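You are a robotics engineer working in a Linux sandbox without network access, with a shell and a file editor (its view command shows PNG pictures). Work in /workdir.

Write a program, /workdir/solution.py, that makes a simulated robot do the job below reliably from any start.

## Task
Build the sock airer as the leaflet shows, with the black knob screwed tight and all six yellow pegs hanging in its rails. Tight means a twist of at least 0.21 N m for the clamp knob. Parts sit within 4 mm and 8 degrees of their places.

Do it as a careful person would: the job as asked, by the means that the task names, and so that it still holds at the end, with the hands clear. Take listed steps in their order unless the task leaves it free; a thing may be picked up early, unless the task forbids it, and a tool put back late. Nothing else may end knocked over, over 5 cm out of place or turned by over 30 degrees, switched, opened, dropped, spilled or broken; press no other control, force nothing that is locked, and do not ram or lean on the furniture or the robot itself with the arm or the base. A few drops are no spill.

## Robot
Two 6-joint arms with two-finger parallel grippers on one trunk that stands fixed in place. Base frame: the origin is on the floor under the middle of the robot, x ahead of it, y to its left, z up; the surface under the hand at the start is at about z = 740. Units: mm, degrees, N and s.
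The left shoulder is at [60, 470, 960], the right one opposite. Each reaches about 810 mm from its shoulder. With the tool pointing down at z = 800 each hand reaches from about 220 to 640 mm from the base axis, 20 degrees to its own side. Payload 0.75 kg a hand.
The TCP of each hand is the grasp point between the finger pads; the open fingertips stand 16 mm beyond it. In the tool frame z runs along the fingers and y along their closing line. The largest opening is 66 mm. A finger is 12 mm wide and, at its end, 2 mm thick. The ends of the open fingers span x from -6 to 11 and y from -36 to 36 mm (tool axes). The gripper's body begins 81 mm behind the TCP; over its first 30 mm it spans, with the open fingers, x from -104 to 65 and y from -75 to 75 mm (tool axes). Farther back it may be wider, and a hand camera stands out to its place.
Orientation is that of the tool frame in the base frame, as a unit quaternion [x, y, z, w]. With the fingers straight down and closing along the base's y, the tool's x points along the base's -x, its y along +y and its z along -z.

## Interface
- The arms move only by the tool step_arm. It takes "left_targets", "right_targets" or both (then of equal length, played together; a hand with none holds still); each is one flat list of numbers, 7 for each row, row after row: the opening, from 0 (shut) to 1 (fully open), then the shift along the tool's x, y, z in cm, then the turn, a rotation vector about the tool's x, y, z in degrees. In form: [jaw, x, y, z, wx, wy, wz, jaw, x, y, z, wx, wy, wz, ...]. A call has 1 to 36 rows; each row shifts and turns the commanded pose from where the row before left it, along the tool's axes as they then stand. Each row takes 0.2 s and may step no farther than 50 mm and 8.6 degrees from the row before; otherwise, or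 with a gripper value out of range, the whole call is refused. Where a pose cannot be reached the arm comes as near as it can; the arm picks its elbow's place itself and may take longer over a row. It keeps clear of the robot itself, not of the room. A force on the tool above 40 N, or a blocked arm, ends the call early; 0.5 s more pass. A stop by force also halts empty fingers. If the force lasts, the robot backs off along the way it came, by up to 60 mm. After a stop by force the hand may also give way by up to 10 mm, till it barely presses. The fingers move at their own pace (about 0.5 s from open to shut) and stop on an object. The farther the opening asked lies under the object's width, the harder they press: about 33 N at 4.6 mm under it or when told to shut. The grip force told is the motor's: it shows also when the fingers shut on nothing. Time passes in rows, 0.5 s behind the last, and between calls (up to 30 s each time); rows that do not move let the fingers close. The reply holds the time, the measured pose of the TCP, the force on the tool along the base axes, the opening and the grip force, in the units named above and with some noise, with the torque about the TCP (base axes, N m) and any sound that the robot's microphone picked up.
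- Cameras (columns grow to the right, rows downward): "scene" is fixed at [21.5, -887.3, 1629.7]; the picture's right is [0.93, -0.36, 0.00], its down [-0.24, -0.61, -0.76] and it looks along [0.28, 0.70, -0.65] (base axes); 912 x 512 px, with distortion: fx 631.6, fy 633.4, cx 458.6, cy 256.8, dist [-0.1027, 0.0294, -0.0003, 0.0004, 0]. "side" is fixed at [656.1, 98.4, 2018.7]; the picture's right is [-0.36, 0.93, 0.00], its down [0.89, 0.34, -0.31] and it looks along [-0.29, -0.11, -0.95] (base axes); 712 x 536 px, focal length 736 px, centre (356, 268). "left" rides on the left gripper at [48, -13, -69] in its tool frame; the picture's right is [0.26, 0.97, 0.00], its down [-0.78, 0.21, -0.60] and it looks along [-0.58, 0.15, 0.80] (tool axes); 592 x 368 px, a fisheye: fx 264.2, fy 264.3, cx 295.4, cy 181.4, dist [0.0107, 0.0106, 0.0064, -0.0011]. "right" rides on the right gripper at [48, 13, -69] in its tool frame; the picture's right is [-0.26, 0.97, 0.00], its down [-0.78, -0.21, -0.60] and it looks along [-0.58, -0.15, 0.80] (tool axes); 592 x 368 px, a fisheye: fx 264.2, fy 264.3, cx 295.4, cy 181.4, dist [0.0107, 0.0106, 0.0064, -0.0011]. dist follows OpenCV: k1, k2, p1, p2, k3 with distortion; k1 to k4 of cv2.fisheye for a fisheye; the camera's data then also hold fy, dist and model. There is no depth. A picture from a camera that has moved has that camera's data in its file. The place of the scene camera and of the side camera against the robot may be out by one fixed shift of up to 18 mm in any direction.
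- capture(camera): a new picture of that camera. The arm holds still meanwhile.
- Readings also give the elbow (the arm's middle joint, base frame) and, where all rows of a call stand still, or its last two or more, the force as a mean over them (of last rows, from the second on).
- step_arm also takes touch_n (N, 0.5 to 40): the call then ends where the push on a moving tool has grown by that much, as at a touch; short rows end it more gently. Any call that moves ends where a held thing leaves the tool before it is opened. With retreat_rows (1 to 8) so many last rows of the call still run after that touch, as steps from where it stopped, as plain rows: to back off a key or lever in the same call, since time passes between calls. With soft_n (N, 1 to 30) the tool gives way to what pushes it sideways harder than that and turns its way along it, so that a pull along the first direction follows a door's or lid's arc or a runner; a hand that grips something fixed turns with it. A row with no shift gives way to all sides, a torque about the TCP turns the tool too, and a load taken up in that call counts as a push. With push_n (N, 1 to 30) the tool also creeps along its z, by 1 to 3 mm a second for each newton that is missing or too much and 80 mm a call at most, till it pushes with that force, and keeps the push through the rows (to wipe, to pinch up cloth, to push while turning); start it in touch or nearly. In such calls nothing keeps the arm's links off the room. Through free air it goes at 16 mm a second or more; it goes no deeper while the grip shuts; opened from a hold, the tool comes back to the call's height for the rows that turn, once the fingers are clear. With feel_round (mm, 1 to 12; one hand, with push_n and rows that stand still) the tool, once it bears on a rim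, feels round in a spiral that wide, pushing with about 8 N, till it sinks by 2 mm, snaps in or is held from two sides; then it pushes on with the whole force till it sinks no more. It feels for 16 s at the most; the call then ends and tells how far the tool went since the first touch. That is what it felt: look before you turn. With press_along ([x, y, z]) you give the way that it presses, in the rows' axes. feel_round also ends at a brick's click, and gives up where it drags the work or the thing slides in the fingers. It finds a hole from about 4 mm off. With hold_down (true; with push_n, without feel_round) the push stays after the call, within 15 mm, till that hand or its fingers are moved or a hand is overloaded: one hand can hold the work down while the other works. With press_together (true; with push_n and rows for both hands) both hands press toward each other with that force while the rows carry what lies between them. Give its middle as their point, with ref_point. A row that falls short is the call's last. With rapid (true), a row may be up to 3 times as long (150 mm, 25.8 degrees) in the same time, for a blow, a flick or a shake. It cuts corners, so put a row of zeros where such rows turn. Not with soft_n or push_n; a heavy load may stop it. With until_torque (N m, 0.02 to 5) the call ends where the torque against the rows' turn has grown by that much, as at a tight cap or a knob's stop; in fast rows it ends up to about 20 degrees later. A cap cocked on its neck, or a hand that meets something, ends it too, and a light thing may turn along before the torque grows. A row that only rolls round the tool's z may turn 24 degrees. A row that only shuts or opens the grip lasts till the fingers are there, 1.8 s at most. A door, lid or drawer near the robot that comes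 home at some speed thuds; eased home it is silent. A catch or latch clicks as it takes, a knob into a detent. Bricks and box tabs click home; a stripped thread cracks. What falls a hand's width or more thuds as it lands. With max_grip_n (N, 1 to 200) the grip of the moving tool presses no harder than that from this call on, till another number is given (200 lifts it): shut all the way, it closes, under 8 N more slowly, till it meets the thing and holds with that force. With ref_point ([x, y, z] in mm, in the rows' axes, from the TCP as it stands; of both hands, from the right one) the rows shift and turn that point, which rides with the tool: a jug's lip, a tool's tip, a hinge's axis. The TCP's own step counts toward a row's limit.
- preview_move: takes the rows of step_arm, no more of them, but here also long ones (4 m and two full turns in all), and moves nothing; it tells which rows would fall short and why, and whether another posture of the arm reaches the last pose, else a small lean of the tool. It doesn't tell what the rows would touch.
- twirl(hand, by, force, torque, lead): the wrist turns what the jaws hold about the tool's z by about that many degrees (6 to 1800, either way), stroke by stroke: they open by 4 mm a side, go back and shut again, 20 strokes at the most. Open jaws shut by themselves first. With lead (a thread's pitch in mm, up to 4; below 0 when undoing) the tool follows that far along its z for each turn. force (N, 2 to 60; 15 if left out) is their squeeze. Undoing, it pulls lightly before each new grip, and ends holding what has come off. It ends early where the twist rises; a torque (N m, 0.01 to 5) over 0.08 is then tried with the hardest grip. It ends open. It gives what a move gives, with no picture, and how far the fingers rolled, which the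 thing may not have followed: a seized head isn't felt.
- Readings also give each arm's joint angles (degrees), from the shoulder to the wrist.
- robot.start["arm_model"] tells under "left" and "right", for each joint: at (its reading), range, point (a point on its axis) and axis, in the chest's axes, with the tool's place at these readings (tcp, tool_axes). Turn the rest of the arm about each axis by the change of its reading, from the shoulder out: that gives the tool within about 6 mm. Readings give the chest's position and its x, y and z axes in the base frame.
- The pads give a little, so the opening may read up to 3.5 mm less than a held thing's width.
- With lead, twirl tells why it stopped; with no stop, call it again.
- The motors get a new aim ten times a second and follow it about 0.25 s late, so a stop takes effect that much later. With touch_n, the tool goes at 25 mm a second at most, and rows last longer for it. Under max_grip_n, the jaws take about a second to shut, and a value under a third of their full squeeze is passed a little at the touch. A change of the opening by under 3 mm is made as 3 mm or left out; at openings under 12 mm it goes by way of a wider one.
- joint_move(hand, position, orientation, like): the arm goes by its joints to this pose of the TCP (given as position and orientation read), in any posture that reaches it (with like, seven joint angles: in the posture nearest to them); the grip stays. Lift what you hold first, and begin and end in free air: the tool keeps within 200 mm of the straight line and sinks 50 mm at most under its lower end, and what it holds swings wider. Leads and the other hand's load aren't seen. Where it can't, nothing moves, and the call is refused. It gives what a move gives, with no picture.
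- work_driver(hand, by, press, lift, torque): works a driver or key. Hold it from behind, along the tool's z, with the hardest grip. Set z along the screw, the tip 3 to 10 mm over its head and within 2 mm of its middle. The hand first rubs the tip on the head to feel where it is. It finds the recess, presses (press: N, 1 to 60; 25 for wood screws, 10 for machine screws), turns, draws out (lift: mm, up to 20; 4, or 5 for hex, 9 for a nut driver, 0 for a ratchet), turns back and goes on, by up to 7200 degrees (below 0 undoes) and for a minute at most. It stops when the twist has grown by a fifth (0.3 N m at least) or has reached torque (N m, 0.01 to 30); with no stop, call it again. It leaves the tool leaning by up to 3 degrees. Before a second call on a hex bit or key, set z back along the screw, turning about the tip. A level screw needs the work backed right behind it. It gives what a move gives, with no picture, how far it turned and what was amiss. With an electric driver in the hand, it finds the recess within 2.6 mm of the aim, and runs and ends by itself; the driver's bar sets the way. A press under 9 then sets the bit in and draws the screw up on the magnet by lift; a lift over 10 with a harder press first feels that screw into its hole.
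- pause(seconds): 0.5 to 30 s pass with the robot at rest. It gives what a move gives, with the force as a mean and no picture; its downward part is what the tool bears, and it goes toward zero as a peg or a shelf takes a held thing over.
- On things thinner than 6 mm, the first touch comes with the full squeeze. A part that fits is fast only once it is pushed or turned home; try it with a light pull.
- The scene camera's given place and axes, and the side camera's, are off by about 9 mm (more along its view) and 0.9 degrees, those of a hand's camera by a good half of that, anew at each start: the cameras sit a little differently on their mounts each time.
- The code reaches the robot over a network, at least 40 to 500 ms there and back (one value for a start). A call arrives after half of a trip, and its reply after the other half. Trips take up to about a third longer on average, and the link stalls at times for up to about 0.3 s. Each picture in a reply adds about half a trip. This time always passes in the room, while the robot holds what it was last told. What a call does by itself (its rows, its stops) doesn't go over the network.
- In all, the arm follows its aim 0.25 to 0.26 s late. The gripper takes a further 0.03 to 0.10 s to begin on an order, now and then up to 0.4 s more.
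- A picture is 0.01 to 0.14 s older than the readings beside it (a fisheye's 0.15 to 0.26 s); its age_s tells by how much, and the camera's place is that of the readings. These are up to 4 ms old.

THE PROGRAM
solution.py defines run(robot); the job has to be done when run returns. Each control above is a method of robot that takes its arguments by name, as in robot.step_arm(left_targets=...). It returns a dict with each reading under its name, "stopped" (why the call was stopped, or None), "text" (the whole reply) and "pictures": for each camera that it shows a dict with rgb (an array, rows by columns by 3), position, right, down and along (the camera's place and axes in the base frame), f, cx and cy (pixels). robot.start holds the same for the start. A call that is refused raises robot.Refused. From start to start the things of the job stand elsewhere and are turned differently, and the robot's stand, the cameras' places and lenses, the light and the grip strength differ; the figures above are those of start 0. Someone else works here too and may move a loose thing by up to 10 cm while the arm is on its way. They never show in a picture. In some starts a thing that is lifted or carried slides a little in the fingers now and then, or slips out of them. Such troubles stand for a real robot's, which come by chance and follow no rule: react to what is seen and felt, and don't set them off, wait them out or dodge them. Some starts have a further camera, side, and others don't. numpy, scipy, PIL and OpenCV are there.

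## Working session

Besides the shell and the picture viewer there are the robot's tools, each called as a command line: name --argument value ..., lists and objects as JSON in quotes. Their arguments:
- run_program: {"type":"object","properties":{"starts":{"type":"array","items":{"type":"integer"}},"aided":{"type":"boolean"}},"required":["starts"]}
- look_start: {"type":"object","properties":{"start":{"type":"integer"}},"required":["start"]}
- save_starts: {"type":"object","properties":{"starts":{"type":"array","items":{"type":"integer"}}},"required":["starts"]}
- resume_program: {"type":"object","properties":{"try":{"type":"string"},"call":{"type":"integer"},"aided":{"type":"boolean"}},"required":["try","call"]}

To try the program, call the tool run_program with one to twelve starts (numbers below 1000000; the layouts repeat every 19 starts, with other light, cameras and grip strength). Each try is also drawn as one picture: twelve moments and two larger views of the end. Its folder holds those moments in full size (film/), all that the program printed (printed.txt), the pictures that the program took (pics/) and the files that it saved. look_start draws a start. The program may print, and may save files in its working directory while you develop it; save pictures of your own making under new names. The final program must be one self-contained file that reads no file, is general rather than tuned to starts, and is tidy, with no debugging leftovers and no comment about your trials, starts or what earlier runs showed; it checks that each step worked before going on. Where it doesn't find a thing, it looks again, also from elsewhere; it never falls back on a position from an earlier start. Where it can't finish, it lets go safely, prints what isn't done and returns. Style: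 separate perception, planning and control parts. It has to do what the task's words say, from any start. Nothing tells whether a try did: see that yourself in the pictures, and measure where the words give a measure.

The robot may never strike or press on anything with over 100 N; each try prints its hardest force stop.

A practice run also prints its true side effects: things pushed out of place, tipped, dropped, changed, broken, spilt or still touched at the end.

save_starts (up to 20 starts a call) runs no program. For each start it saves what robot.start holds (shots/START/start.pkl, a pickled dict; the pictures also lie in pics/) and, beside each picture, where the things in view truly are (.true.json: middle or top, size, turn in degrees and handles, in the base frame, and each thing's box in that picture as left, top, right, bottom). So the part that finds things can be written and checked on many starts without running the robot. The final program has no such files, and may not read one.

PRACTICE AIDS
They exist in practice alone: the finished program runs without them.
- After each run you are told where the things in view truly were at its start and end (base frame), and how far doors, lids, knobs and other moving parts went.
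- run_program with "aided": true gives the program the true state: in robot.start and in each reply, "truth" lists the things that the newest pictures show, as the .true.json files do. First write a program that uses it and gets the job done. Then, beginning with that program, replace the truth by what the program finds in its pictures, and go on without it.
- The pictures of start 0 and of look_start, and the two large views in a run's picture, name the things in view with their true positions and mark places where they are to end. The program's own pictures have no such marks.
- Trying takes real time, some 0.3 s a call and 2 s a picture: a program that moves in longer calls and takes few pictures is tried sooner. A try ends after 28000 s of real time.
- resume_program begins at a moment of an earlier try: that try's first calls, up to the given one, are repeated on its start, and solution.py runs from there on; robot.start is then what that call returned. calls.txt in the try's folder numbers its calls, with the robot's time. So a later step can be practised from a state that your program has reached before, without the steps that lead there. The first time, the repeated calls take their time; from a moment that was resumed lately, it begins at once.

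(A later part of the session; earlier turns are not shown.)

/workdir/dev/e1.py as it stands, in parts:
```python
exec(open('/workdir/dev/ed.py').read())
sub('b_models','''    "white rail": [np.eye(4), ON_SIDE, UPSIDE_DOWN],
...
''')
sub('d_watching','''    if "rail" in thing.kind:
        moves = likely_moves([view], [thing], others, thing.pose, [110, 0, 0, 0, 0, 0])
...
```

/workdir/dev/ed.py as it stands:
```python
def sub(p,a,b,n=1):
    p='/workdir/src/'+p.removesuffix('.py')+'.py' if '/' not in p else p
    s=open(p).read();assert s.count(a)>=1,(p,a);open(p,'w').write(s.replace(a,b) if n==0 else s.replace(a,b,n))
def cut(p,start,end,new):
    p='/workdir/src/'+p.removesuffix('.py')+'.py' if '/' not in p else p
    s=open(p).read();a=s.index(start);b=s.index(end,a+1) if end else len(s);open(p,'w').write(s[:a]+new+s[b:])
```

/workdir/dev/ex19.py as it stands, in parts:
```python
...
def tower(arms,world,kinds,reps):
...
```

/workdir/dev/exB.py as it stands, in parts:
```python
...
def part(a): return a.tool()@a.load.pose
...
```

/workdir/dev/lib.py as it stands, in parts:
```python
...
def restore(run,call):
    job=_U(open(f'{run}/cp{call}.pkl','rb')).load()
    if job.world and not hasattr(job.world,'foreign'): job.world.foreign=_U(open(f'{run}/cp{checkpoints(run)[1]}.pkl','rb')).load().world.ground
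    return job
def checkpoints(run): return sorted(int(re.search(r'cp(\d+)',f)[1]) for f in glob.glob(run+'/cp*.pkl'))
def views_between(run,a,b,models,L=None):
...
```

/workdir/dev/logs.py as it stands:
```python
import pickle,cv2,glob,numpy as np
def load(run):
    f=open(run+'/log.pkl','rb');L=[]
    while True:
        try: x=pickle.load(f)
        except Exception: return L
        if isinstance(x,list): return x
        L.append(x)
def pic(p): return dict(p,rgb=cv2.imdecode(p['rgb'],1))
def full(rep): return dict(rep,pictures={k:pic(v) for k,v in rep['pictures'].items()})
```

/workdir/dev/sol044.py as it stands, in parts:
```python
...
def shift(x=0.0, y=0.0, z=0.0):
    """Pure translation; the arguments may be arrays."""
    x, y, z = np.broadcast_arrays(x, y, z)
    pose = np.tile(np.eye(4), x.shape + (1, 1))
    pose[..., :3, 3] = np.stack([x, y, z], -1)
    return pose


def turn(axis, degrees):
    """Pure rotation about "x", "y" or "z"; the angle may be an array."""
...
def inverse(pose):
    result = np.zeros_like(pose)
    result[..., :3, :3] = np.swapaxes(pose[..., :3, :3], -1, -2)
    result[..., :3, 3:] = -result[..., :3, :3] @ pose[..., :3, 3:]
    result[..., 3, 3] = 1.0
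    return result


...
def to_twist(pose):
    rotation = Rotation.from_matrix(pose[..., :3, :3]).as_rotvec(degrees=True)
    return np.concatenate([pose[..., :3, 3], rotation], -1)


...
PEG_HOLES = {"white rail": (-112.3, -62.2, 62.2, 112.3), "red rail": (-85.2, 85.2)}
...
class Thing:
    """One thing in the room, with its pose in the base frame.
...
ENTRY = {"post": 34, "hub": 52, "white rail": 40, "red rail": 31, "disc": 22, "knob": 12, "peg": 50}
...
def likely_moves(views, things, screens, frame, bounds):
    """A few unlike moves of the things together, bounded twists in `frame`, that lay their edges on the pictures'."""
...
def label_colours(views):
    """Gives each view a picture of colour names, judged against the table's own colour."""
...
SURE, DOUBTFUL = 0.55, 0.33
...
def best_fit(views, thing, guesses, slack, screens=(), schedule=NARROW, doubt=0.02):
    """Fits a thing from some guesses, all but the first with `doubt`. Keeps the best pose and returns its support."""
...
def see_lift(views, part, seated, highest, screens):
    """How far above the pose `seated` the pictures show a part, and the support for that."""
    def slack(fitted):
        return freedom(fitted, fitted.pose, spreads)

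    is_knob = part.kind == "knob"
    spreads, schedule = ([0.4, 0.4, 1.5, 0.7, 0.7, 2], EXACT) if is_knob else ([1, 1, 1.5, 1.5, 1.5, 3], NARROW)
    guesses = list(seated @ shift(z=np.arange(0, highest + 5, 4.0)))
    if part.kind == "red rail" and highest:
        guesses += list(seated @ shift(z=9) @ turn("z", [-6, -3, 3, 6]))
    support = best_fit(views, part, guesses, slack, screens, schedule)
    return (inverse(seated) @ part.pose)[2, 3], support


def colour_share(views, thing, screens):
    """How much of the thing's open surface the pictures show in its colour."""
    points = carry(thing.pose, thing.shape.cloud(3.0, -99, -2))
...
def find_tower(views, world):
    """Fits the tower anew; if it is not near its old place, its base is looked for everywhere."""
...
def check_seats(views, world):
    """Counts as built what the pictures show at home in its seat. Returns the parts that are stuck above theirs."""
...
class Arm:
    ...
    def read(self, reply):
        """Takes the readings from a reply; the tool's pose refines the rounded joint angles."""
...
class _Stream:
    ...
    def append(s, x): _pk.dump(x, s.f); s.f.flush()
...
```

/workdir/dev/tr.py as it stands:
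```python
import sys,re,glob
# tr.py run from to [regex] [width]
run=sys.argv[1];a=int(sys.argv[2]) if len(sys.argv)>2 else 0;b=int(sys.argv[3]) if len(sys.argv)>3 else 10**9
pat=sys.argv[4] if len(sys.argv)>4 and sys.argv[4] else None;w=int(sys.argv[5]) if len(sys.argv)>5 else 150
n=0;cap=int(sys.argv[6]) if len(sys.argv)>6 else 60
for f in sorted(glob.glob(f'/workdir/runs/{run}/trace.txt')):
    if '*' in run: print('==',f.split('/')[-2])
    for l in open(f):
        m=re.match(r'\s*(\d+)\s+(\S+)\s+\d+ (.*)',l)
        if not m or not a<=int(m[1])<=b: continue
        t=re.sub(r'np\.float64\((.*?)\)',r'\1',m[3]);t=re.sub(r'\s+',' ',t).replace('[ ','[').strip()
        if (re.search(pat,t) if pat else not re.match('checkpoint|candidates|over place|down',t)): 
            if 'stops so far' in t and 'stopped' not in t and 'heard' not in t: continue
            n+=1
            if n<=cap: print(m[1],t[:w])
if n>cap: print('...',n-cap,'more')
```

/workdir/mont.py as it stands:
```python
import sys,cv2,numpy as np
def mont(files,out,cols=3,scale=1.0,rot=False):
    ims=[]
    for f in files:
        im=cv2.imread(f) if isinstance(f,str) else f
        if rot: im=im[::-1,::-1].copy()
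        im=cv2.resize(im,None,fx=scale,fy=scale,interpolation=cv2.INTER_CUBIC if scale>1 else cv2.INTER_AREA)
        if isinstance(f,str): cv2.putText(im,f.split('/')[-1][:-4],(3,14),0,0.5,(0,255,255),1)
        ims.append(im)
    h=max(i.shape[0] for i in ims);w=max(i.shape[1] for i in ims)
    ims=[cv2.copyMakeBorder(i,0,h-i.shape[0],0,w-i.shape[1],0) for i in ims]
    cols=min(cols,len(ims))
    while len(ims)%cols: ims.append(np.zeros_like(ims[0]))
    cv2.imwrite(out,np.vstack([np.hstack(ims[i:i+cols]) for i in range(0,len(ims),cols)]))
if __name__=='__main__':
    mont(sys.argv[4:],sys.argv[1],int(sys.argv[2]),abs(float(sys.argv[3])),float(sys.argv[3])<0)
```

```bash
cd /workdir; python dev/tr.py 044_start129 190 385 '^(?!.*(candidates|checkpoint|hole |load|relay for))' 170 75
```

```text
190 look at red rail 0.78 [0.3 1.57 0.34 0.01 -0.06 0. ] [v035]
190 direct red rail 4 [364.93 103.26] 7.33 right
194 look at red rail 0.76 [-1.58 -3.13 -1.28 0.05 0.3 -0.08] [v036]
198 gripped red rail 24.20 25 [-1.61 0.08 0.07 0. -0.1 0.17]
200 look past [22 0 0] 3.07
201 watch 1031.99 0.73 [0.76 0.31 0.43] [166.74 165.34 166. 165.74] [v037]
203 watch 907.00 0.73 [0.65 0.45 0.45] [166.79 165.39 166.05 165.81] [v038]
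203 hover [-1.31 1.65 -4.21 0.63 0.7 0.08]
205 watch 931.00 0.73 [0.84 0.26 0.41] [166.62 165.22 165.69 165.79] [v039]
205 hover [-0.87 -0.16 -1.09 0.54 0.32 0.14]
207 watch 842.00 0.72 [0.54 0.27 0.63] [166.6 165.2 165.61 165.81] [v040]
207 sunk [-0.26 0.2 -7.54 0.35 0.38 0.05] [1.2 0.5 2.9]
209 watch 796.41 0.71 [0.8 0.19 0.81] [166.43 164.89 164.89 165.71] [v041]
209 sunk [-0.32 1.26 -13.24 -0.6 -1.23 0.39] [2.4 2.8 7.4]
209 RESULT red rail 4 0 True right [47. 9. 101. 8. 51. -29.]
210 lowered [1.64 -1.4 4.65 -0.69 -0.8 -0.17] [-1.7 -3.5 7.6]
214 watch 1044.67 0.74 [1.21 0.02 0.34] [165.28 163.69 163.49 164.36] [v042]
214 SEATED red rail 12.38 0.42 [v043]
214 TROUBLE the red rail is stuck above its seat Trouble ['step', 'add_part', 'seat', 'insert']
250 in seat 4 0.98 0.37 0.77
250 in seat 4 0.98 0.37 0.77
250 in seat 7 4.35 0.24 0.13
250 in seat 7 7.44 0.29 0.19
250 in seat 8 5.80 0.24 0.00
250 in seat 8 20.11 0.27 0.04
250 in seat 9 3.83 0.25 0.10
250 in seat 9 50.23 0.26 0.00
250 in seat 10 4.76 0.23 0.00
250 in seat 10 4.76 0.23 0.00
250 in seat 11 4.84 0.31 0.07
250 in seat 11 8.17 0.32 0.12
250 in seat 12 3.61 0.30 0.22
250 in seat 12 51.32 0.35 0.07
250 still there [('disc', 0.78), ('peg block', 0.79), ('post block', 0.88), ('peg', 0.78), ('peg', 0.79), ('peg', 0.77), ('peg', 0.75), ('peg', 0.75), ('cover', 0.64), ('peg'
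250 stock [0, 1, 2, 3, 4] [] [('disc', [575.0, 84.0, 745.0], 14, 1.0), ('peg', [563.0, -155.0, 772.0], 95, 1.0), ('peg', [496.0, -345.0, 772.0], -148, 1.0), ('peg', [605.0, -
250 direct disc 5 [574.87 83.97] 16.04 left
253 look at disc 0.62 [0.95 -0.34 0.85 0.01 0.03 0. ] [v044]
258 gripped disc 48.80 49.50 [0.69 1.36 1.43 -0.34 -0.09 0.34]
260 look past [0 0 0] 3.26
261 watch 677.38 0.38 [-0.36 -0.5 0.19] [165.22 164.14 164.72 164.47 -103.53] [v045]
263 watch 554.00 0.39 [0.22 -0.34 -0.29] [165.79 164.71 165.29 164.61 -102.9 ] [v046]
263 hover [-1.68 1.12 2.49 1.35 0.37 -0.37]
265 watch 581.87 0.38 [0.2 0.21 -0.01] [166.41 165.33 165.91 164.58 -102.45] [v047]
265 hover [2.2 -0.32 -0.87 0.22 -0.04 -0.54]
266 hover [0.21 0.2 2.24 -0.08 -0.25 0.02]
268 watch 394.00 0.51 [0.27 0. -0.04] [165.18 164.1 164.98 164.14 -106.22] [v048]
268 sunk [-6.74 0.21 -8.37 -0.02 -0.03 1.15] [1.3 -3.3 3.7]
270 watch 408.00 0.34 [1.12 -0.16 -0.03] [165.52 164.45 165.62 164.38 -105.96] [v049]
270 sunk [-5.12 0.07 -11.8 0.31 -0.36 -0.36] [-9. 14.6 -2.9]
270 RESULT disc 5 0 True left [-61. 41. 52. -1. 58. 4.]
271 lowered [-1.78 -2.98 9.72 -0.89 -0.85 -0.45] [-2.6 0.9 10.7]
275 watch 942.81 0.48 [1.02 -0.65 1.05] [167.65 166.57 167.74 165.67 -102.48] [v050]
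275 SEATED disc 3.69 0.27 [v051]
275 TROUBLE the disc is not in its seat Trouble ['step', 'add_part', 'seat', 'insert']
311 in seat 5 7.12 0.34 0.95
311 in seat 5 9.25 0.52 0.97
311 in seat 4 4.68 0.34 0.81
311 in seat 4 7.75 0.52 0.81
311 in seat 3 0.04 0.63 0.82
311 in seat 3 0.04 0.63 0.82
311 in seat 7 -0.16 0.28 0.13
311 in seat 7 18.41 0.28 0.14
311 in seat 8 6.17 0.20 0.00
311 in seat 8 31.98 0.27 0.23
311 in seat 9 4.26 0.26 0.08
311 in seat 9 4.26 0.26 0.08
311 in seat 10 4.61 0.27 0.03
311 in seat 10 4.61 0.27 0.03
311 still there [('peg block', 0.8), ('post block', 0.88), ('peg', 0.78), ('peg', 0.78), ('peg', 0.77), ('peg', 0.74), ('peg', 0.75), ('cover', 0.66), ('peg', 0.77), ('knob',
311 stock [0, 1, 2, 3] [] [('disc', [365.0, -91.0, 950.0], 166, 1.0), ('red rail', [367.0, -93.0, 935.0], -100, 1.0), ('peg', [563.0, -155.0, 772.0], 95, 1.0), ('peg', [496.0
311 direct red rail 4 [366.73 -93.05] 5.79 right
314 look at red rail 0.74 [-0.9 0.07 0.85 0. 0.23 -1.44] [v052]
317 gripped red rail 24.20 25 [-0.01 -0.16 -0.48 0.16 -0.31 -0.04]
319 look past [22 -22 0] 3.01
320 watch 801.50 0.72 [0.07 -0.68 -0.03] [166.6 166.23 165.78 165.31] [v053]
... 39 more
```

```bash
cd /workdir; python dev/tr.py 044_start129 320 392 '^(?!.*(candidates|checkpoint|hole |load|relay for|in seat ([7-9]|1)|still there))' 150 45; cat dev/mont.py | head -20 | cut -c1-200; python - <<'EOF'
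import cv2,numpy as np
ims=[cv2.imread(f'/workdir/runs/044_start129/v{n:03d}.jpg') for n in (41,43,45,51)]
ims=[cv2.resize(i[150:650,250:950],None,fx=.9,fy=.9) for i in ims]
cv2.imwrite('/workdir/view/a.png',np.vstack([np.hstack(ims[:2]),np.hstack(ims[2:])]))
EOF
```

```text
320 watch 801.50 0.72 [0.07 -0.68 -0.03] [166.6 166.23 165.78 165.31] [v053]
322 watch 851.00 0.76 [0.8 -0.48 -0.42] [166.68 166.31 165.86 165.4 ] [v054]
322 hover [-0.48 -1.67 0.96 0.58 -0.44 0.19]
324 watch 829.00 0.74 [0.32 -0.33 -0.41] [166.61 166.24 165.7 165.42] [v055]
324 hover [0.51 -0.76 -0.79 0.35 0.26 -0. ]
325 hover [-0.84 1.57 -0.04 -0.24 0. -0.08]
326 hover [-0.04 -0.68 0.33 0.12 0.27 0. ]
328 watch 714.00 0.70 [-0.54 -0.23 0.11] [166.72 166.35 165.81 165.55] [v056]
328 sunk [1.42 0.65 -7.91 -0.01 0.36 -0.15] [1.4 1.5 3.4]
330 watch 633.00 0.71 [-0.01 -0.13 0.1 ] [166.74 166.37 165.82 165.57] [v057]
330 sunk [0.56 0.93 -15.01 0.04 -0.49 -0.16] [-3. -2.9 -0.2]
330 RESULT red rail 4 0 True right [48. 17. 89. 3. 68. -25.]
331 lowered [-1.85 1.7 4.42 0.5 0.65 0.13] [3.1 1.5 11.9]
335 watch 936.00 0.73 [0.08 0.17 0.03] [165.59 165.22 164.55 164.28] [v058]
335 SEATED red rail -0.05 0.81 [v059]
335 direct disc 5 [365.46 -91.36] 4.82 right
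338 look at disc 0.45 [7.66 2.85 -0.01 -0.01 0.1 -0. ] [v060]
338 RETHINK the disc lies differently
338 direct disc 5 [357.33 -92.25] 4.81 right
341 look at disc 0.33 [-6.62 4.67 -0.26 0.04 0.03 0. ] [v061]
341 TROUBLE the disc is not where it was Trouble ['step', 'add_part', 'seat', 'pick', 'grip', 'look_at']
377 in seat 5 0.01 0.79 0.98
377 in seat 5 0.01 0.79 0.98
377 stock [0, 1, 2, 3, 4, 5] [] [('peg', [563.0, -155.0, 772.0], 94, 1.0), ('peg', [496.0, -345.0, 772.0], -148, 1.0), ('peg', [605.0, -117.0, 772.0], -13
377 direct knob 6 [578.06 -424.85] 5.29 right
380 look at knob 0.57 [-0.8 -1.11 0.26 0.01 0.01 0. ] [v062]
384 gripped knob 30.00 31 [0.42 -0.56 1.4 -0.08 0.01 0.2 ]
386 look past [0 0 0] 3.61
387 watch 1199.00 0.81 [-0.07 0.83 -0.32] [165.15 165. 165. 164.16 -105.8 ] [v063]
389 watch 1138.84 0.79 [0.32 0.3 -0.3 ] [165.15 164.95 164.72 164.17 -105.76] [v064]
389 hover [-2.26 -0.82 0.28 0.42 2.51 -0.25]
391 watch 1117.85 0.79 [0.36 0.28 -0.38] [165.05 164.85 164.5 164.13 -105.83] [v065]
391 hover [-0.6 0.06 -1.42 0.11 -0.02 0.03]
392 tap (-1.8, 0) [-2.84 -2.11 0.57] -0.03 1.71cat: dev/mont.py: No such file or directory
```

View /workdir/view/a.png

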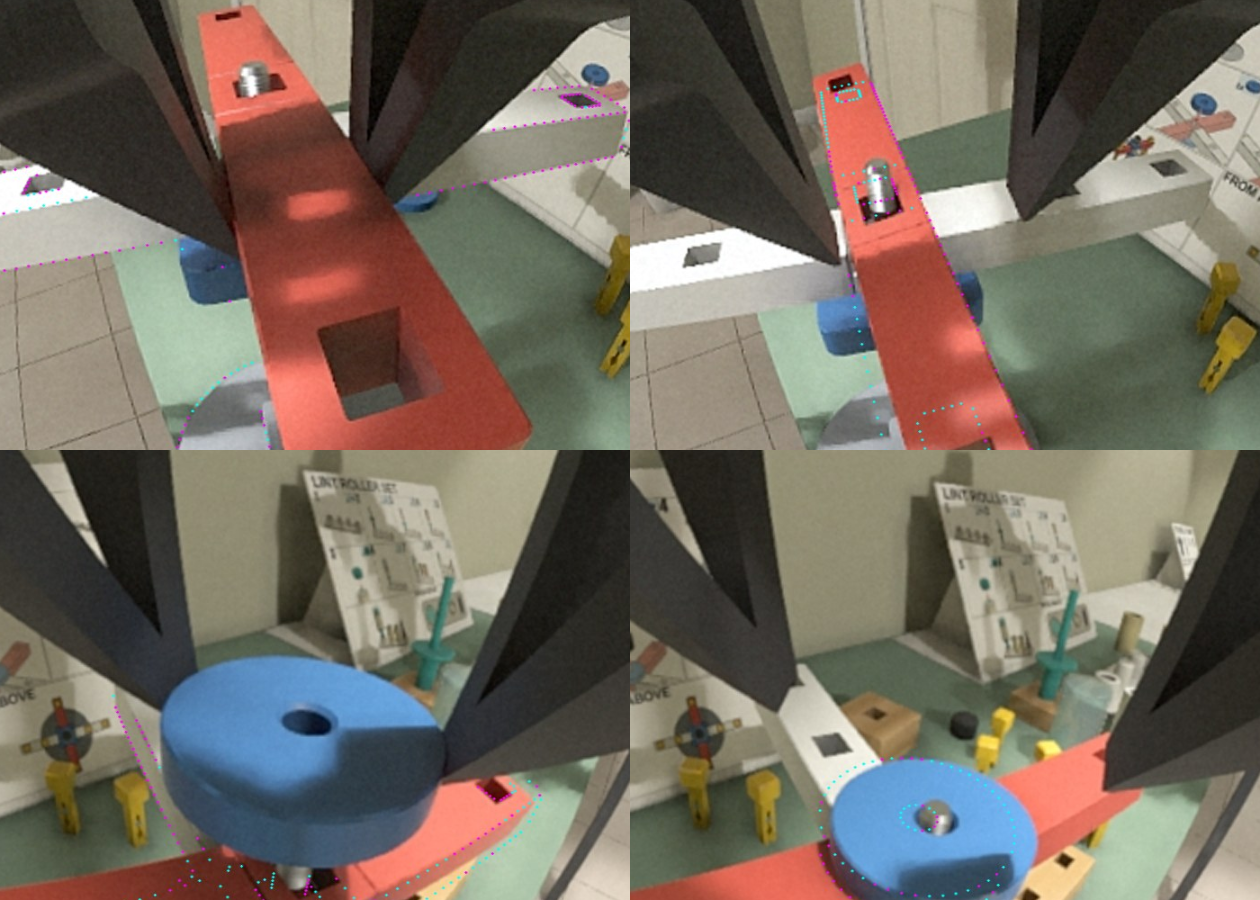

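```bash
cd /workdir; for k in 1 2 3 4 5 6; do echo "seat $k:"; grep -h "in seat $k " runs/0{37,38,39,40,41,44}_*/trace.txt | awk '{printf "%.0f/%s/%s%s", $7,substr($8,2),substr($9,2), (NR%2?">":"  ")} END{print ""}' | cut -c1-1100; done; echo; grep -h "SEATED \(hub\|white\|red\|disc\)" runs/0{37,38,41,44}_*/trace.txt | sed 's/ rail//' | awk '{k=$5; if($6>2.5||$7<0.55) print k,$6,$7}' | tr '\n' ';'; echo; cat dev/t52.py | cut -c1-240; grep -n "def likely_moves" -A32 src/c_vision.py; grep -n "^ENTRY" -A1 src/b_models.py; ls runs/044_start129/cp*.pkl | tr '\n' ' ' | sed 's/runs.044_start129.//g'
```

```text
seat 1:
-1/.11/.69>-1/.11/.69  1/.65/.82>1/.65/.82  1/.63/.88>1/.63/.88  0/.63/.79>0/.63/.79  2/.11/.70>36/.14/.62  0/.10/.71>36/.13/.62  4/.09/.71>37/.12/.62  -1/.10/.71>37/.13/.62  -1/.11/.71>37/.13/.62  -1/.10/.71>37/.15/.62  -1/.11/.72>35/.13/.64  -0/.12/.60>36/.14/.61  1/.20/.63>35/.21/.63  0/.21/.71>35/.23/.69  0/.19/.72>35/.22/.70  1/.20/.70>1/.20/.70  4/.19/.69>27/.20/.69  0/.19/.70>35/.19/.67  1/.19/.69>23/.19/.68  1/.14/.73>1/.14/.73  -1/.15/.61>36/.19/.59  4/.15/.60>35/.19/.59  0/.70/.97>0/.70/.97  -0/.11/.57>35/.13/.57  0/.69/.92>0/.69/.92  
seat 2:
4/.20/.00>20/.27/.05  0/.77/.00>0/.77/.00  0/.68/.99>0/.68/.99  0/.70/.99>0/.70/.99  4/.21/.00>20/.29/.00  0/.76/.00>0/.76/.00  2/.21/.00>22/.29/.00  -0/.74/.00>-0/.74/.00  
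seat 3:
0/.61/.87>0/.61/.87  0/.61/.88>0/.61/.88  0/.62/.88>0/.62/.88  0/.61/.90>0/.61/.90  0/.62/.90>0/.62/.90  0/.59/.90>0/.59/.90  0/.61/.89>0/.61/.89  0/.61/.90>0/.61/.90  0/.63/.89>0/.63/.89  0/.60/.91>0/.60/.91  0/.36/.82>0/.36/.82  0/.68/.00>0/.68/.00  0/.57/.91>0/.57/.91  0/.69/.91>0/.69/.91  0/.68/.88>0/.68/.88  0/.70/.00>0/.70/.00  0/.70/.00>0/.70/.00  -0/.11/.46>7/.12/.56  0/.67/.00>0/.67/.00  0/.70/.99>0/.70/.99  -1/.13/.49>7/.13/.54  -0/.12/.50>7/.13/.54  0/.67/.00>0/.67/.00  0/.72/.99>0/.72/.99  -0/.13/.54>43/.14/.64  -0/.70/.00>-0/.70/.00  0/.67/.00>0/.67/.00  0/.72/.00>0/.72/.00  0/.13/.50>39/.14/.57  0/.63/.82>0/.63/.82  
seat 4:
1/.25/.74>11/.28/.85  4/.19/.87>8/.20/.87  1/.29/.66>1/.29/.66  0/.15/.69>7/.15/.69  0/.19/.56>25/.19/.43  -0/.16/.68>-0/.16/.68  1/.21/.59>1/.21/.59  -1/.16/.68>-1/.16/.68  1/.19/.57>25/.20/.42  -1/.16/.67>-1/.16/.67  1/.20/.57>1/.20/.57  0/.16/.61>0/.16/.61  0/.56/.89>0/.56/.89  -1/.21/.00>-1/.21/.00  7/.54/.72>8/.67/.68  -0/.71/.77>-0/.71/.77  6/.27/.98>9/.73/.00  -0/.78/.96>-0/.78/.96  -0/.30/.79>13/.45/.88  0/.75/.87>0/.75/.87  0/.77/.87>0/.77/.87  -1/.19/.04>-1/.19/.04  -1/.19/.01>-1/.19/.01  0/.67/.80>0/.67/.80  0/.69/.91>0/.69/.91  0/.71/.91>0/.71/.91  -2/.14/.00>-2/.14/.00  -2/.16/.02>-2/.16/.02  -2/.21/.00>-2/.21/.00  -1/.24/.00>-1/.24/.00  -1/.27/.00>-1/.27/.00  0/.23/.00>0/.23/.00  -1/.26/.00>-1/.26/.00  1/.37/.77>1/.37/.77  5/.34/.81>8/.52/.81  
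seat 5:
-1/.27/.72>9/.68/.88  -0/.70/.99>-0/.70/.99  -0/.77/.99>-0/.77/.99  -0/.77/.99>-0/.77/.99  -0/.78/.99>-0/.78/.99  0/.76/.99>0/.76/.99  0/.75/.99>0/.75/.99  0/.75/.99>0/.75/.99  -0/.78/.99>-0/.78/.99  0/.69/.89>0/.69/.89  0/.69/.90>0/.69/.90  -0/.52/.52>-0/.52/.52  0/.70/.87>0/.70/.87  -0/.71/.99>-0/.71/.99  0/.70/.87>0/.70/.87  0/.70/.88>0/.70/.88  0/.70/.84>0/.70/.84  0/.69/.87>0/.69/.87  -0/.68/.87>-0/.68/.87  -1/.17/.00>12/.21/.00  -1/.23/.00>-1/.23/.00  0/.79/.98>0/.79/.98  0/.70/.79>0/.70/.79  7/.34/.95>9/.52/.97  0/.79/.98>0/.79/.98  
seat 6:
1/.64/.52>1/.64/.52  5/.50/.61>8/.67/.65  0/.66/.83>0/.66/.83  0/.66/.83>0/.66/.83  0/.67/.78>0/.67/.78  0/.69/.72>0/.69/.72  0/.16/.32>13/.19/.71  -0/.16/.31>13/.18/.73  -0/.15/.30>17/.16/.83  -0/.15/.33>12/.16/.74  -0/.14/.31>12/.16/.73  -0/.15/.31>-0/.15/.31  5/.16/.47>12/.18/.70  1/.08/.59>1/.08/.59  1/.09/.58>1/.09/.58  -1/.34/.52>-1/.34/.52  1/.36/.86>1/.36/.86  0/.09/.59>8/.10/.81  0/.10/.23>16/.15/.37  0/.11/.58>8/.11/.82  1/.10/.60>1/.10/.60  4/.10/.74>8/.11/.83  0/.10/.57>0/.10/.57  0/.11/.55>0/.11/.55  1/.71/.80>1/.71/.80  1/.68/.66>1/.68/.66  0/.70/.74>0/.70/.74  0/.69/.64>0/.69/.64  0/.69/.69>0/.69/.69  0/.71/.74>0/.71/.74  0/.78/.83>0/.78/.83  0/.69/.73>0/.69/.73  0/.66/.81>0/.66/.81  0/.63/.75>0/.63/.75  0/.65/.81>0/.65/.81  -0/.09/.48>-0/.09/.48  0/.64/.83>0/.64/.83  0/.63/.84>0/.63/.84  0/.64/.87>0/.64/.87  0/.62/.83>0/.62/.83  0/.64/.84>0/.64/.84  0/.10/.40>8/.11/.49  0/.66/.72>0/.66/.72  0/.65/.66>0/.65/.66  0/.65/.73>0/.65/.73  0/.65/.73>0/.65/.73  0/.67/.72>0/.67/.72  1/.64/.76>1/.64/.76  0/.70/.56>0/.70/.56  0/.74/.81>0/.74/.81  0/.70/.79>0/.70/.79  0/.74/.76>0/

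red -0.45 0.17;disc 8.47 0.66;white 3.30 0.67;red 15.79 0.32;red -0.18 0.49;white 3.70 0.76;red 9.49 0.53;white 3.24 0.64;white 3.44 0.76;red 3.45 0.65;white 2.99 0.79;red 3.32 0.71;red 2.81 0.74;white 2.61 0.74;red 2.58 0.69;red 12.38 0.42;disc 3.69 0.27;red -0.51 0.54;
import lib
from lib import *
from multiprocessing import Pool
def one(a):
    r,a,b=a;run=f'/workdir/runs/{r}';job=restore(run,a);w=job.world;w.daring=0;views=views_between(run,a,b,job.models)[-16:];out=[]
    lib.TRACE=lambda *x,**k:out.append(' '.join(f'{k[:5]}{v*100:.0f}' for k,v in x[1]) if x[0]=='still there' else f'{x[1]}:{x[2]:.0f}/{x[3]*100:.0f}/{x[4]*100:.0f}' if x[0]=='in seat' and x[4]>.3 else f'{x[1:3]} {[t for t in x[3] if t[3]<.
    t0=time.time();survey(views,w);return f'{r}/{a} {time.time()-t0:.0f}s '+' '.join(o for o in out if o)
if __name__=='__main__':
  with Pool(2) as p:
    for r in p.imap(one,eval(sys.argv[1])): print(r,flush=True)
185:def likely_moves(views, things, screens, frame, bounds):
186-    """A few unlike moves of the things together, bounded twists in `frame`, that lay their edges on the pictures'."""
187-    moves = frame @ from_twist(np.random.default_rng(0).uniform(-1, 1, (7000, 6)) * bounds) @ inverse(frame)
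188-    scores = np.zeros(len(moves))
189-    for view in views:
190-        maps, seen_moves = view.edge_maps(), (inverse(view.camera) @ moves).astype(np.float32)
191-        for thing in things:
192-            samples = EdgeSamples.of(view, thing, [*things, *screens])
193-            some = slice(None, None, len(samples.points) // 110 + 1)
194-            points = carry(thing.pose, samples.points[some]).astype(np.float32)
195-            cells = view.cells(view.pixels(carry(seen_moves, points)))
196-            directions = np.round(heading(samples.normals[some]) / 22.5).astype(int) % 8
197-            scores += maps[(directions, *cells)] @ samples.worth[some] * some.step
198-    corners = carry(moves, np.concatenate([carry(thing.pose, thing.shape.corners[::5]) for thing in things]))
199-    chosen = []
200-    for _ in range(4):
201-        chosen.append(scores.argmax())
202-        scores[length(corners - corners[chosen[-1]]).max(1) < 4] = -1
203-    return moves[chosen]
204-
205-
206-def freedom(thing, frame, spreads):
207-    """The thing's own twists that stand for one standard deviation along each axis of `frame`."""
208-    return adjoint(inverse(thing.pose) @ frame) * np.asarray(spreads, float)
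209-
210-
211-def lying_freedom(thing, mm, degrees):
212-    """Freedom of a thing that rests on the table."""
213-    return freedom(thing, shift(*thing.middle()), [mm, mm, 0, 0, 0, degrees])
214-
215-
216-ARM_SPREADS = np.array([1.5, 1.5, 1.5, 3, 3, 3, 8, 8, 10, 3, 3, 6, 0.4, 0.4, 0.4])
217-VIEW_SPREADS = np.array([0.6, 0.6, 0.6, 0.12, 0.12, 0.12])
275:ENTRY = {"post": 34, "hub": 52, "white rail": 40, "red rail": 31, "disc": 22, "knob": 12, "peg": 50}
276-PAD = np.array([3.8, 0.0, 11.0])
cp107.pkl cp129.pkl cp147.pkl cp173.pkl cp190.pkl cp2.pkl cp214.pkl cp250.pkl cp275.pkl cp311.pkl cp335.pkl cp341.pkl cp37.pkl cp377.pkl cp402.pkl cp464.pkl cp489.pkl cp509.pkl cp53.pkl cp532.pkl cp561.pkl cp590.pkl cp617.pkl cp653.pkl cp70.pkl cp83.pkl 
```

```bash
cd /workdir; grep "in seat [234] " runs/0{32,33,34,37,38,41,44}_*/trace.txt | sed 's/runs.//; s/.trace.txt://' | awk '$9<0.56 && $10>0.45 {print $1,$2,$7}' | uniq | awk '{a[$1]=a[$1]" "$2":"$3} END{for(k in a) print k,a[k]}' | sort | cut -c1-200; grep -n "def restore" -A4 dev/lib.py | cut -c1-250; grep -n "def views_between" -A6 dev/lib.py | cut -c1-250;  grep -n "SEATED red" runs/0{37,38,41,44}_*/trace.txt | awk '$(NF-1)<0.56' | cut -c1-120
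```

```text
033_start29  305:3 421:4 479:4 497:4 564:4 679:4 699:4 741:4 804:4 823:4 888:4 996:4
037_start30  411:4 427:4 486:4 502:4 538:4 563:4 599:4 623:4 659:4 679:4 715:4 741:4 741:3
037_start55  280:4
038_start54  274:4
038_start57  271:4
044_start124  313:3
044_start129  250:4 311:4
100:def restore(run,call):
101-    job=_U(open(f'{run}/cp{call}.pkl','rb')).load()
102-    if job.world and not hasattr(job.world,'foreign'): job.world.foreign=_U(open(f'{run}/cp{checkpoints(run)[1]}.pkl','rb')).load().world.ground
103-    return job
104-def checkpoints(run): return sorted(int(re.search(r'cp(\d+)',f)[1]) for f in glob.glob(run+'/cp*.pkl'))
105:def views_between(run,a,b,models,L=None):
106-    L=L or load(run);st=L[0][2];rm={h:inverse(tcp(st,h))@campose(st['pictures'][h]) for h in SIDES};c=0;out=[];last=st
107-    for n,k,r in L[1:]:
108-        if n=='note': continue
109-        c+=1
110-        if n=='capture':
111-            if a<c<=b:
runs/037_start30/trace.txt:283: 375  829.7   88 SEATED red rail -0.45 0.17  [v064]
runs/037_start55/trace.txt:171: 244  617.1   87 SEATED red rail 15.79 0.32  [v043]
runs/037_start55/trace.txt:213: 303  770.6  108 SEATED red rail -0.18 0.49  [v051]
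runs/038_start54/trace.txt:218: 237  536.0   74 SEATED red rail 9.49 0.53  [v056]
runs/044_start129/trace.txt:170: 214  613.6  104 SEATED red rail 12.38 0.42  [v043]
runs/044_start130/trace.txt:160: 211  533.4   86 SEATED red rail -0.51 0.54  [v042]
```

```bash
cd /workdir; python dev/tr.py 044_start124 228 372 '^(?!.*(candidates|checkpoint|hole |in seat ([7-9]|1[0-2])|still there|watch|hover))' 190 48
```

```text
229 load hub 0.68 [0.05 -0.06 0.16 -0.04 0.23 0.05]
231 load hub 0.65 [-0.01 -0.05 0.03 -0.06 0.04 -0.03]
235 load hub 0.69 [0.04 -0.09 -0.17 -0.04 0.23 0.12]
235 sunk [0.49 -0.76 -7.87 0.01 0.21 0.1 ] [0.3 1.5 3.3]
237 load hub 0.72 [-0.04 0.07 0.17 -0.08 -0.19 0.03]
237 sunk [1.25 -0.81 -7.14 0.07 -0.7 -0.03] [6.6 9.1 0.7]
239 load hub 0.71 [0.02 0.05 0.03 0.07 -0.07 -0.13]
239 RESULT hub 2 0 False right [51. 23. 72. 3. 77. -23.]
241 load hub 0.68 [0.01 -0.01 -0.09 -0.02 -0.05 0.01]
243 load hub 0.69 [0.01 0.02 0. -0.02 0.06 -0.04]
245 load hub 0.72 [-0.01 -0.13 -0.02 -0.16 0.07 0.1 ]
245 sunk [1.02 -1. -8.79 0.17 0.23 0. ] [1.3 2.9 2.2]
247 load hub 0.74 [0. 0.01 -0.07 0.04 0.12 0.07]
247 sunk [0.75 -1.47 -10.22 -0.12 -0.11 0.04] [7.1 9.9 1.5]
247 RESULT hub 2 1 True right [51. 24. 75. 2. 73. -23.]
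248 lowered [4.81 -0.95 16.34 -0.94 -1.96 0.35] [0.9 0. 23. ]
252 SEATED hub 0.13 0.88 [v040]
252 direct white rail 3 [544.6 190.96] 23.29 left
252 relay for white rail 3 [544.6 190.96] 17.19 left [342. 102.]
256 look at white rail 0.83 [0.19 -1.65 0.28 -0.01 0.2 -0.04] [v041]
259 gripped white rail 24.00 25 [1.43 -0.63 -0.49 -0.27 0.2 0.29]
262 load white rail 0.76 [-0.52 0.06 -1.78 0.01 0.36 0.68]
262 over place [v042]
265 down [2.84 1.95 8.79 0.61 -0.41 0.19]
265 TROUBLE something lies under the white rail Trouble ['step', 'add_part', 'relay', 'put_down']
267 load white rail 0.58 [-0.41 0.1 -0.26 -0.13 2.11 0.13]
269 load white rail 0.83 [0.09 0.06 0.4 0.23 0.7 -0.31]
269 over place [v043]
273 down [-1.02 -0.35 1.58 -0.06 0.01 0.08]
277 look at white rail 0.84 [-0.18 0.18 0.16 0. 0.23 -0.04] [v044]
313 in seat 3 0.06 0.13 0.50
313 in seat 3 39.30 0.14 0.57
313 in seat 2 -0.07 0.74 1.00
313 in seat 2 -0.07 0.74 1.00
313 stock [0, 1, 2] [] [('red rail', [484.0, 91.0, 749.0], -3, 1.0), ('peg', [366.0, -392.0, 772.0], -81, 1.0), ('peg', [629.0, -343.0, 772.0], -131, 1.0), ('peg', [415.0, -368.0, 772.0], 25, 1.
313 direct white rail 3 [522.83 215.17] 19.99 left
313 relay for white rail 3 [522.83 215.17] 16.93 left [342. 102.]
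317 look at white rail 0.77 [-0.91 2.54 0.59 -0.02 -0.35 -0.01] [v045]
320 gripped white rail 24.00 25 [-1.15 -0.23 0.74 0.09 -0.36 -0.13]
324 load white rail 0.75 [0.67 0.21 -0.84 0.13 -0.34 -0.03]
324 over place [v046]
326 down [-1.65 -0.56 5.74 0.01 0.24 -0.56]
330 look at white rail 0.77 [-1.83 -1.46 -0.15 0.03 -0.01 -1.29] [v047]
330 direct white rail 3 [339.75 105.56] 7.56 right
334 look at white rail 0.73 [3.39 2.85 -1.33 -0.02 -0.28 -0.45] [v048]
337 gripped white rail 24.00 25 [0.9 -0.52 0.44 -0.29 0.1 0.17]
339 look past [0 -22 20] 2.77
340 load white rail 0.65 [0.39 -0.18 -0.29 -0.24 0.03 0.08]
... 16 more
```

```bash
cd /workdir; python - <<'EOF'
exec(open('/workdir/dev/ed.py').read())
sub('d_watching','''    if part.kind == "red rail" and highest:
        guesses += list(seated @ shift(z=9) @ turn("z", [-6, -3, 3, 6]))
    support = best_fit(views, part, guesses, slack, screens, schedule)
''','''    support = best_fit(views, part, guesses, slack, screens, schedule)
    if support < SURE + 0.1 and highest and part.kind in ("hub", *PEG_HOLES):  # It may lie turned on the post's square.
        stuck = Thing(part.kind, seated @ shift(z=ENTRY[part.kind] - ENTRY["disc"]))
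        moves = likely_moves(views, [stuck], screens, stuck.pose, [3, 3, 1, 2, 3, 20])
        support = best_fit(views, part, [part.pose, *(moves @ stuck.pose)], slack, screens, doubt=0.05)
''')
EOF
export OMP_NUM_THREADS=1; cd dev; cat > t80.py <<'EOF'
import lib
from lib import *
from multiprocessing import Pool
def one(a):
    r,b=a;run=f'/workdir/runs/{r}';a=max(c for c in checkpoints(run) if c<b-20)
    try: job=restore(run,a)
    except Exception as e: return f'{r} {e!r}'
    w=job.world;views=views_between(run,a,b,job.models)[-16:];out=[]
    lib.TRACE=lambda *x,**k:out.append(f'{x[1]}:{x[2]:.0f}/{x[3]*100:.0f}/{x[4]*100:.0f}' if x[0]=='in seat' and x[1]<7 else '')
    t0=time.time();label_colours(views);find_tower(views,w);st=check_seats(views,w)
    return f'{r}/{a} {time.time()-t0:.0f}s '+' '.join(o for o in out if o)+f' {sorted(w.tower)} '+str([(t.kind,to_twist(inverse(w.tower[1].pose)@t.pose).round(1).tolist()) for t in st])
if __name__=='__main__':
  with Pool(2) as p:
    for r in p.imap(one,eval(sys.argv[1])): print(r,flush=True)
EOF
timeout 570 python t80.py "[('044_start129',250),('044_start129',311),('037_start30',411),('037_start30',486),('037_start55',280),('038_start54',274),('038_start57',271),('044_start124',313),('044_start113',163),('033_start29',421)]" | cut -c1-260
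```

```text
044_start129/214 7s 4:1/37/77 4:8/54/90 3:0/70/89 3:0/70/89 [0, 1, 2, 3] [('red rail', [-1.9, 1.2, 170.5, 0.7, 10.1, 97.4])]
044_start129/275 14s 5:7/34/95 5:9/52/97 4:5/34/81 4:7/55/81 3:0/63/82 3:0/62/82 [0, 1, 2, 3] [('disc', [1.5, 0.1, 189.3, 0.2, 0.2, 0.0]), ('red rail', [1.2, 1.8, 168.9, -1.0, 0.8, 93.2])]
037_start30/375 10s 4:1/26/74 4:9/64/88 3:0/63/87 3:0/63/87 [0, 1, 2, 3] [('red rail', [-2.1, 2.3, 171.3, 0.8, 0.8, 97.0])]
037_start30/450 13s 5:9/71/88 5:9/71/88 4:1/29/66 4:9/52/76 3:0/61/88 3:0/62/88 [0, 1, 2, 3] [('disc', [-0.1, 1.0, 188.6, 0.9, 0.2, 0.0]), ('red rail', [-2.1, 2.3, 171.2, 0.6, 0.9, 96.2])]
037_start55/244 8s 4:9/70/67 4:9/71/67 3:1/60/91 3:1/60/91 [0, 1, 2, 3] [('red rail', [-1.9, -0.6, 170.8, -0.7, -1.4, 90.7])]
038_start54/237 8s 4:6/27/98 4:9/73/100 3:0/69/91 3:0/69/91 [0, 1, 2, 3] [('red rail', [1.6, 0.2, 170.5, -8.9, 0.3, 85.0])]
038_start57/231 8s 4:0/30/79 4:9/66/95 3:0/68/87 3:0/68/87 [0, 1, 2, 3] [('red rail', [2.1, 0.2, 171.0, -10.6, 0.1, 89.5])]
044_start124/265 4s 3:0/13/50 3:39/17/58 2:-0/74/100 2:-0/74/100 [0, 1, 2] []
044_start113/127 3s 2:2/21/0 2:22/32/0 1:0/69/92 1:0/69/92 [0, 1] []
033_start29/385 6s 4:9/73/84 4:9/74/84 3:0/70/92 3:0/70/92 [0, 1, 2, 3] [('red rail', [-1.7, 0.3, 170.7, -0.8, -0.5, 90.3])]
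```

```bash
cd /workdir; sed -i 's/stuck.pose, \[3, 3, 1, 2, 3, 20\])/stuck.pose, [3, 3, 0.5, 11, 1.5, 14])/' src/d_watching.py; export OMP_NUM_THREADS=1; cd dev; timeout 570 python t80.py "[('044_start129',250),('044_start129',311),('037_start30',411),('037_start30',486),('038_start54',274),('038_start57',271)]" | cut -c1-230; cd ..; for s in 125 127; do a=$(grep "gripped knob" runs/044_start$s/trace.txt | tail -1 | awk '{print $1}'); b=$(grep "SEATED knob" runs/044_start$s/trace.txt | tail -1 | awk '{print $1}'); python dev/tr.py 044_start$s $a $b 'tap|RESULT|upright|SEATED|hoist (0|9).00|hover|gripped' 90 44; done
```

```text
044_start129/214 8s 4:1/37/77 4:9/46/87 3:0/70/89 3:0/70/89 [0, 1, 2, 3] [('red rail', [-2.4, 1.4, 170.6, 1.9, 8.8, 99.6])]
044_start129/275 19s 5:7/34/95 5:9/52/97 4:5/34/81 4:7/55/81 3:0/63/82 3:0/62/82 [0, 1, 2, 3] [('disc', [1.5, 0.1, 189.3, 0.2, 0.2, 0.0]), ('red rail', [1.2, 1.8, 168.9, -1.0, 0.8, 93.2])]
037_start30/375 13s 4:1/26/74 4:9/64/88 3:0/63/87 3:0/63/87 [0, 1, 2, 3] [('red rail', [-1.8, 2.3, 171.3, -0.1, 0.1, 97.0])]
037_start30/450 14s 5:9/71/88 5:9/71/88 4:1/29/66 4:9/52/76 3:0/61/88 3:0/62/88 [0, 1, 2, 3] [('disc', [-0.1, 1.0, 188.6, 0.9, 0.2, 0.0]), ('red rail', [-2.0, 2.3, 171.2, 0.2, 0.6, 96.2])]
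038_start54/237 9s 4:6/27/98 4:9/73/100 3:0/69/91 3:0/69/91 [0, 1, 2, 3] [('red rail', [1.8, 0.3, 170.5, -9.0, 0.1, 85.0])]
038_start57/231 7s 4:0/30/79 4:9/65/95 3:0/68/87 3:0/68/87 [0, 1, 2, 3] [('red rail', [2.3, 0.4, 171.0, -10.8, -0.2, 89.6])]
270 gripped knob 30.00 31 [-0.39 0.24 0.29 0.11 0.28 0.29]
275 hover [-2.59 1.16 -0.83 0.09 0.35 -0.12]
277 hover [-0.11 0.27 0.16 -0.35 -0.26 0.12]
278 tap (-1.8, 0) [-3.06 -0.68 0.9 ] 0.05 0.75
279 tap (-1.8, 0) [-2.04 0.57 0.95] 0.04 1.67
280 tap (-1.0, 0) [-1.86 1.03 0.84] 0.01 2.76
281 tap (-0.30000000000000004, 0) [-1.87 2.11 1.12] 0.00 2.31
282 tap (0.3999999999999999, 0) [-1.91 3.39 0.99] -0.08 6.19
283 tap (1.0999999999999996, 0) [-1.26 3.01 1.18] 0.05 3.09
284 tap (1.7999999999999998, 0) [-1.64 3.77 1.24] 0.18 1.84
285 tap (2.5, 0) [-0.3 5.02 1.95] 0.07 3.61
286 tap (3.1999999999999993, 0) [0.55 5.41 1.8 ] 0.35 2.23
287 tap (3.8999999999999995, 0) [0.57 6.26 2.19] 0.34 3.57
288 tap (4.6, 0) [0.61 6.67 2.24] 0.25 3.86
290 hoist 0.00 0.69 252.01
290 hoist 9.00 0.20 265.01
290 RESULT knob 6 0 False right [63. 33. 56. 2. 66. 1.]
292 hover [-0.65 1.22 -0.17 -0.28 0.21 -0.03]
294 hover [0.31 -0.55 -0.84 0.48 -0.05 -0.13]
295 tap (-2.8, 0) [-3.02 -1.21 1.9 ] -0.10 1.02
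296 tap (-2.8, 0) [-2.2 -0.78 0.39] -0.16 1.28
297 tap (-2.8, 0) [-2.37 0.05 0.51] -0.17 0.86
298 tap (-1.0, 0) [-2.84 2.64 0.84] -0.25 1.25
299 tap (-0.30000000000000004, 0) [-1.89 2.84 0.88] 0.19 2.87
300 tap (0.3999999999999999, 0) [-1.52 3.4 0.93] 0.09 2.35
301 tap (1.0999999999999996, 0) [-1.17 3.79 1.05] 0.00 3.58
302 tap (1.7999999999999998, 0) [-0.25 6.63 1.75] 0.01 3.99
303 tap (2.5, 0) [1.14 5.59 2.08] 0.10 4.17
304 tap (3.1999999999999993, 0) [1.52 6.75 2.13] 0.12 3.16
305 tap (3.8999999999999995, 0) [2.73 6.61 1.99] 0.20 1.89
306 tap (4.6, 0) [3.23 7.84 2.47] 0.39 2.23
308 hoist 0.00 0.67 250.01
308 hoist 9.00 0.34 260.01
308 RESULT knob 6 1 False right [63. 34. 54. 2. 67. 1.]
310 hover [1.42 -0.09 2.66 0.06 -0.03 0.66]
312 hover [-1.82 1.16 -0.3 -0.43 0.24 -0.28]
313 hover [0.87 0.25 -0.65 0.12 -0.17 0.22]
314 tap (-1.8, 0) [-2.37 -1.47 0.9 ] 0.14 0.23
315 tap (-1.8, 0) [-2.2 -1.02 0.58] 0.15 1.34
316 tap (-1.0, 0) [-2.03 1.31 1.1 ] 0.20 4.95
317 tap (-0.30000000000000004, 0) [-1.39 0.84 0.21] 0.05 2.55
318 tap (0.3999999999999999, 0) [-0.12 1.16 -1.84] -0.06 -0.43
320 upright [1.48 -2.49 -1.78 -0.31 -0.14 0.12] -3.07
322 upright [0.59 0.46 -4.11 2.44 -0.17 4.37] 2.34
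... 2 more
260 gripped knob 29.60 31 [1. -1.14 -0.45 -0.07 -0.04 0.02]
265 hover [-1.37 1.77 -1.92 0.83 0.49 0.44]
267 hover [0.59 1.33 1.14 -0.18 0.21 0.26]
268 hover [0.29 0.07 -0.24 -0.24 0.04 -0.01]
269 tap (-1.8, 0) [-1.99 -1.73 0.61] 0.04 2.11
270 tap (-1.8, 0) [-2.6 -0.67 0.35] 0.07 3.55
271 tap (-1.0, 0) [-3.14 -0.67 0.41] 0.02 3.90
272 tap (-0.30000000000000004, 0) [-1.33 0.44 0.67] 0.02 3.24
273 tap (0.3999999999999999, 0) [-0.86 2.95 1.01] -0.18 3.83
274 tap (1.0999999999999996, 0) [-0.46 2.98 1.02] -0.09 3.74
275 tap (1.7999999999999998, 0) [0.02 3.13 1.01] -0.52 4.26
276 tap (2.5, 0) [-0.26 3.69 1.19] -0.40 3.68
277 tap (3.1999999999999993, 0) [-0.59 4.12 1.13] -0.44 4.64
278 tap (3.8999999999999995, 0) [0.04 4.66 1.14] -0.47 5.18
279 tap (4.6, 0) [0.76 5.04 1.41] -0.66 4.83
281 hoist 0.00 0.70 358.01
281 hoist 9.00 0.38 339.01
281 RESULT knob 6 0 False left [-58. 18. 81. -0. 60. -14.]
283 hover [-0.98 -2.49 -0.74 0.44 -0.05 0.21]
285 hover [0.66 0.77 0.01 0.03 0.07 0.4 ]
286 tap (-2.8, 0) [-3.5 -2.94 0.52] 0.14 0.45
287 tap (-2.8, 0) [-3.53 -2.56 0.41] 0.14 2.78
288 tap (-1.0, 0) [-3.11 -0.52 0.46] 0.20 3.57
289 tap (-0.30000000000000004, 0) [-1.7 -0.43 0.55] -0.09 3.76
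290 tap (0.3999999999999999, 0) [-1.32 0.09 0.54] 0.05 2.65
291 tap (1.0999999999999996, 0) [-0.78 1.79 0.68] -0.11 3.96
292 tap (1.7999999999999998, 0) [-0.79 2.99 0.82] -0.47 3.53
293 tap (2.5, 0) [-0.63 2.94 0.81] -0.40 5.02
294 tap (3.1999999999999993, 0) [-0.63 3.03 0.78] -0.23 4.57
295 tap (3.8999999999999995, 0) [0.19 4.35 0.91] -0.40 5.68
296 tap (4.6, 0) [1.78 3.68 -2.32] -0.72 1.44
298 upright [1.89 -5.2 -3.83 -1.19 -0.41 -0.76] 0.96
298 RESULT knob 6 1 True left [-61. 20. 80. 9. 61. -18.]
302 SEATED knob 7.15 0.53 [v064]
```

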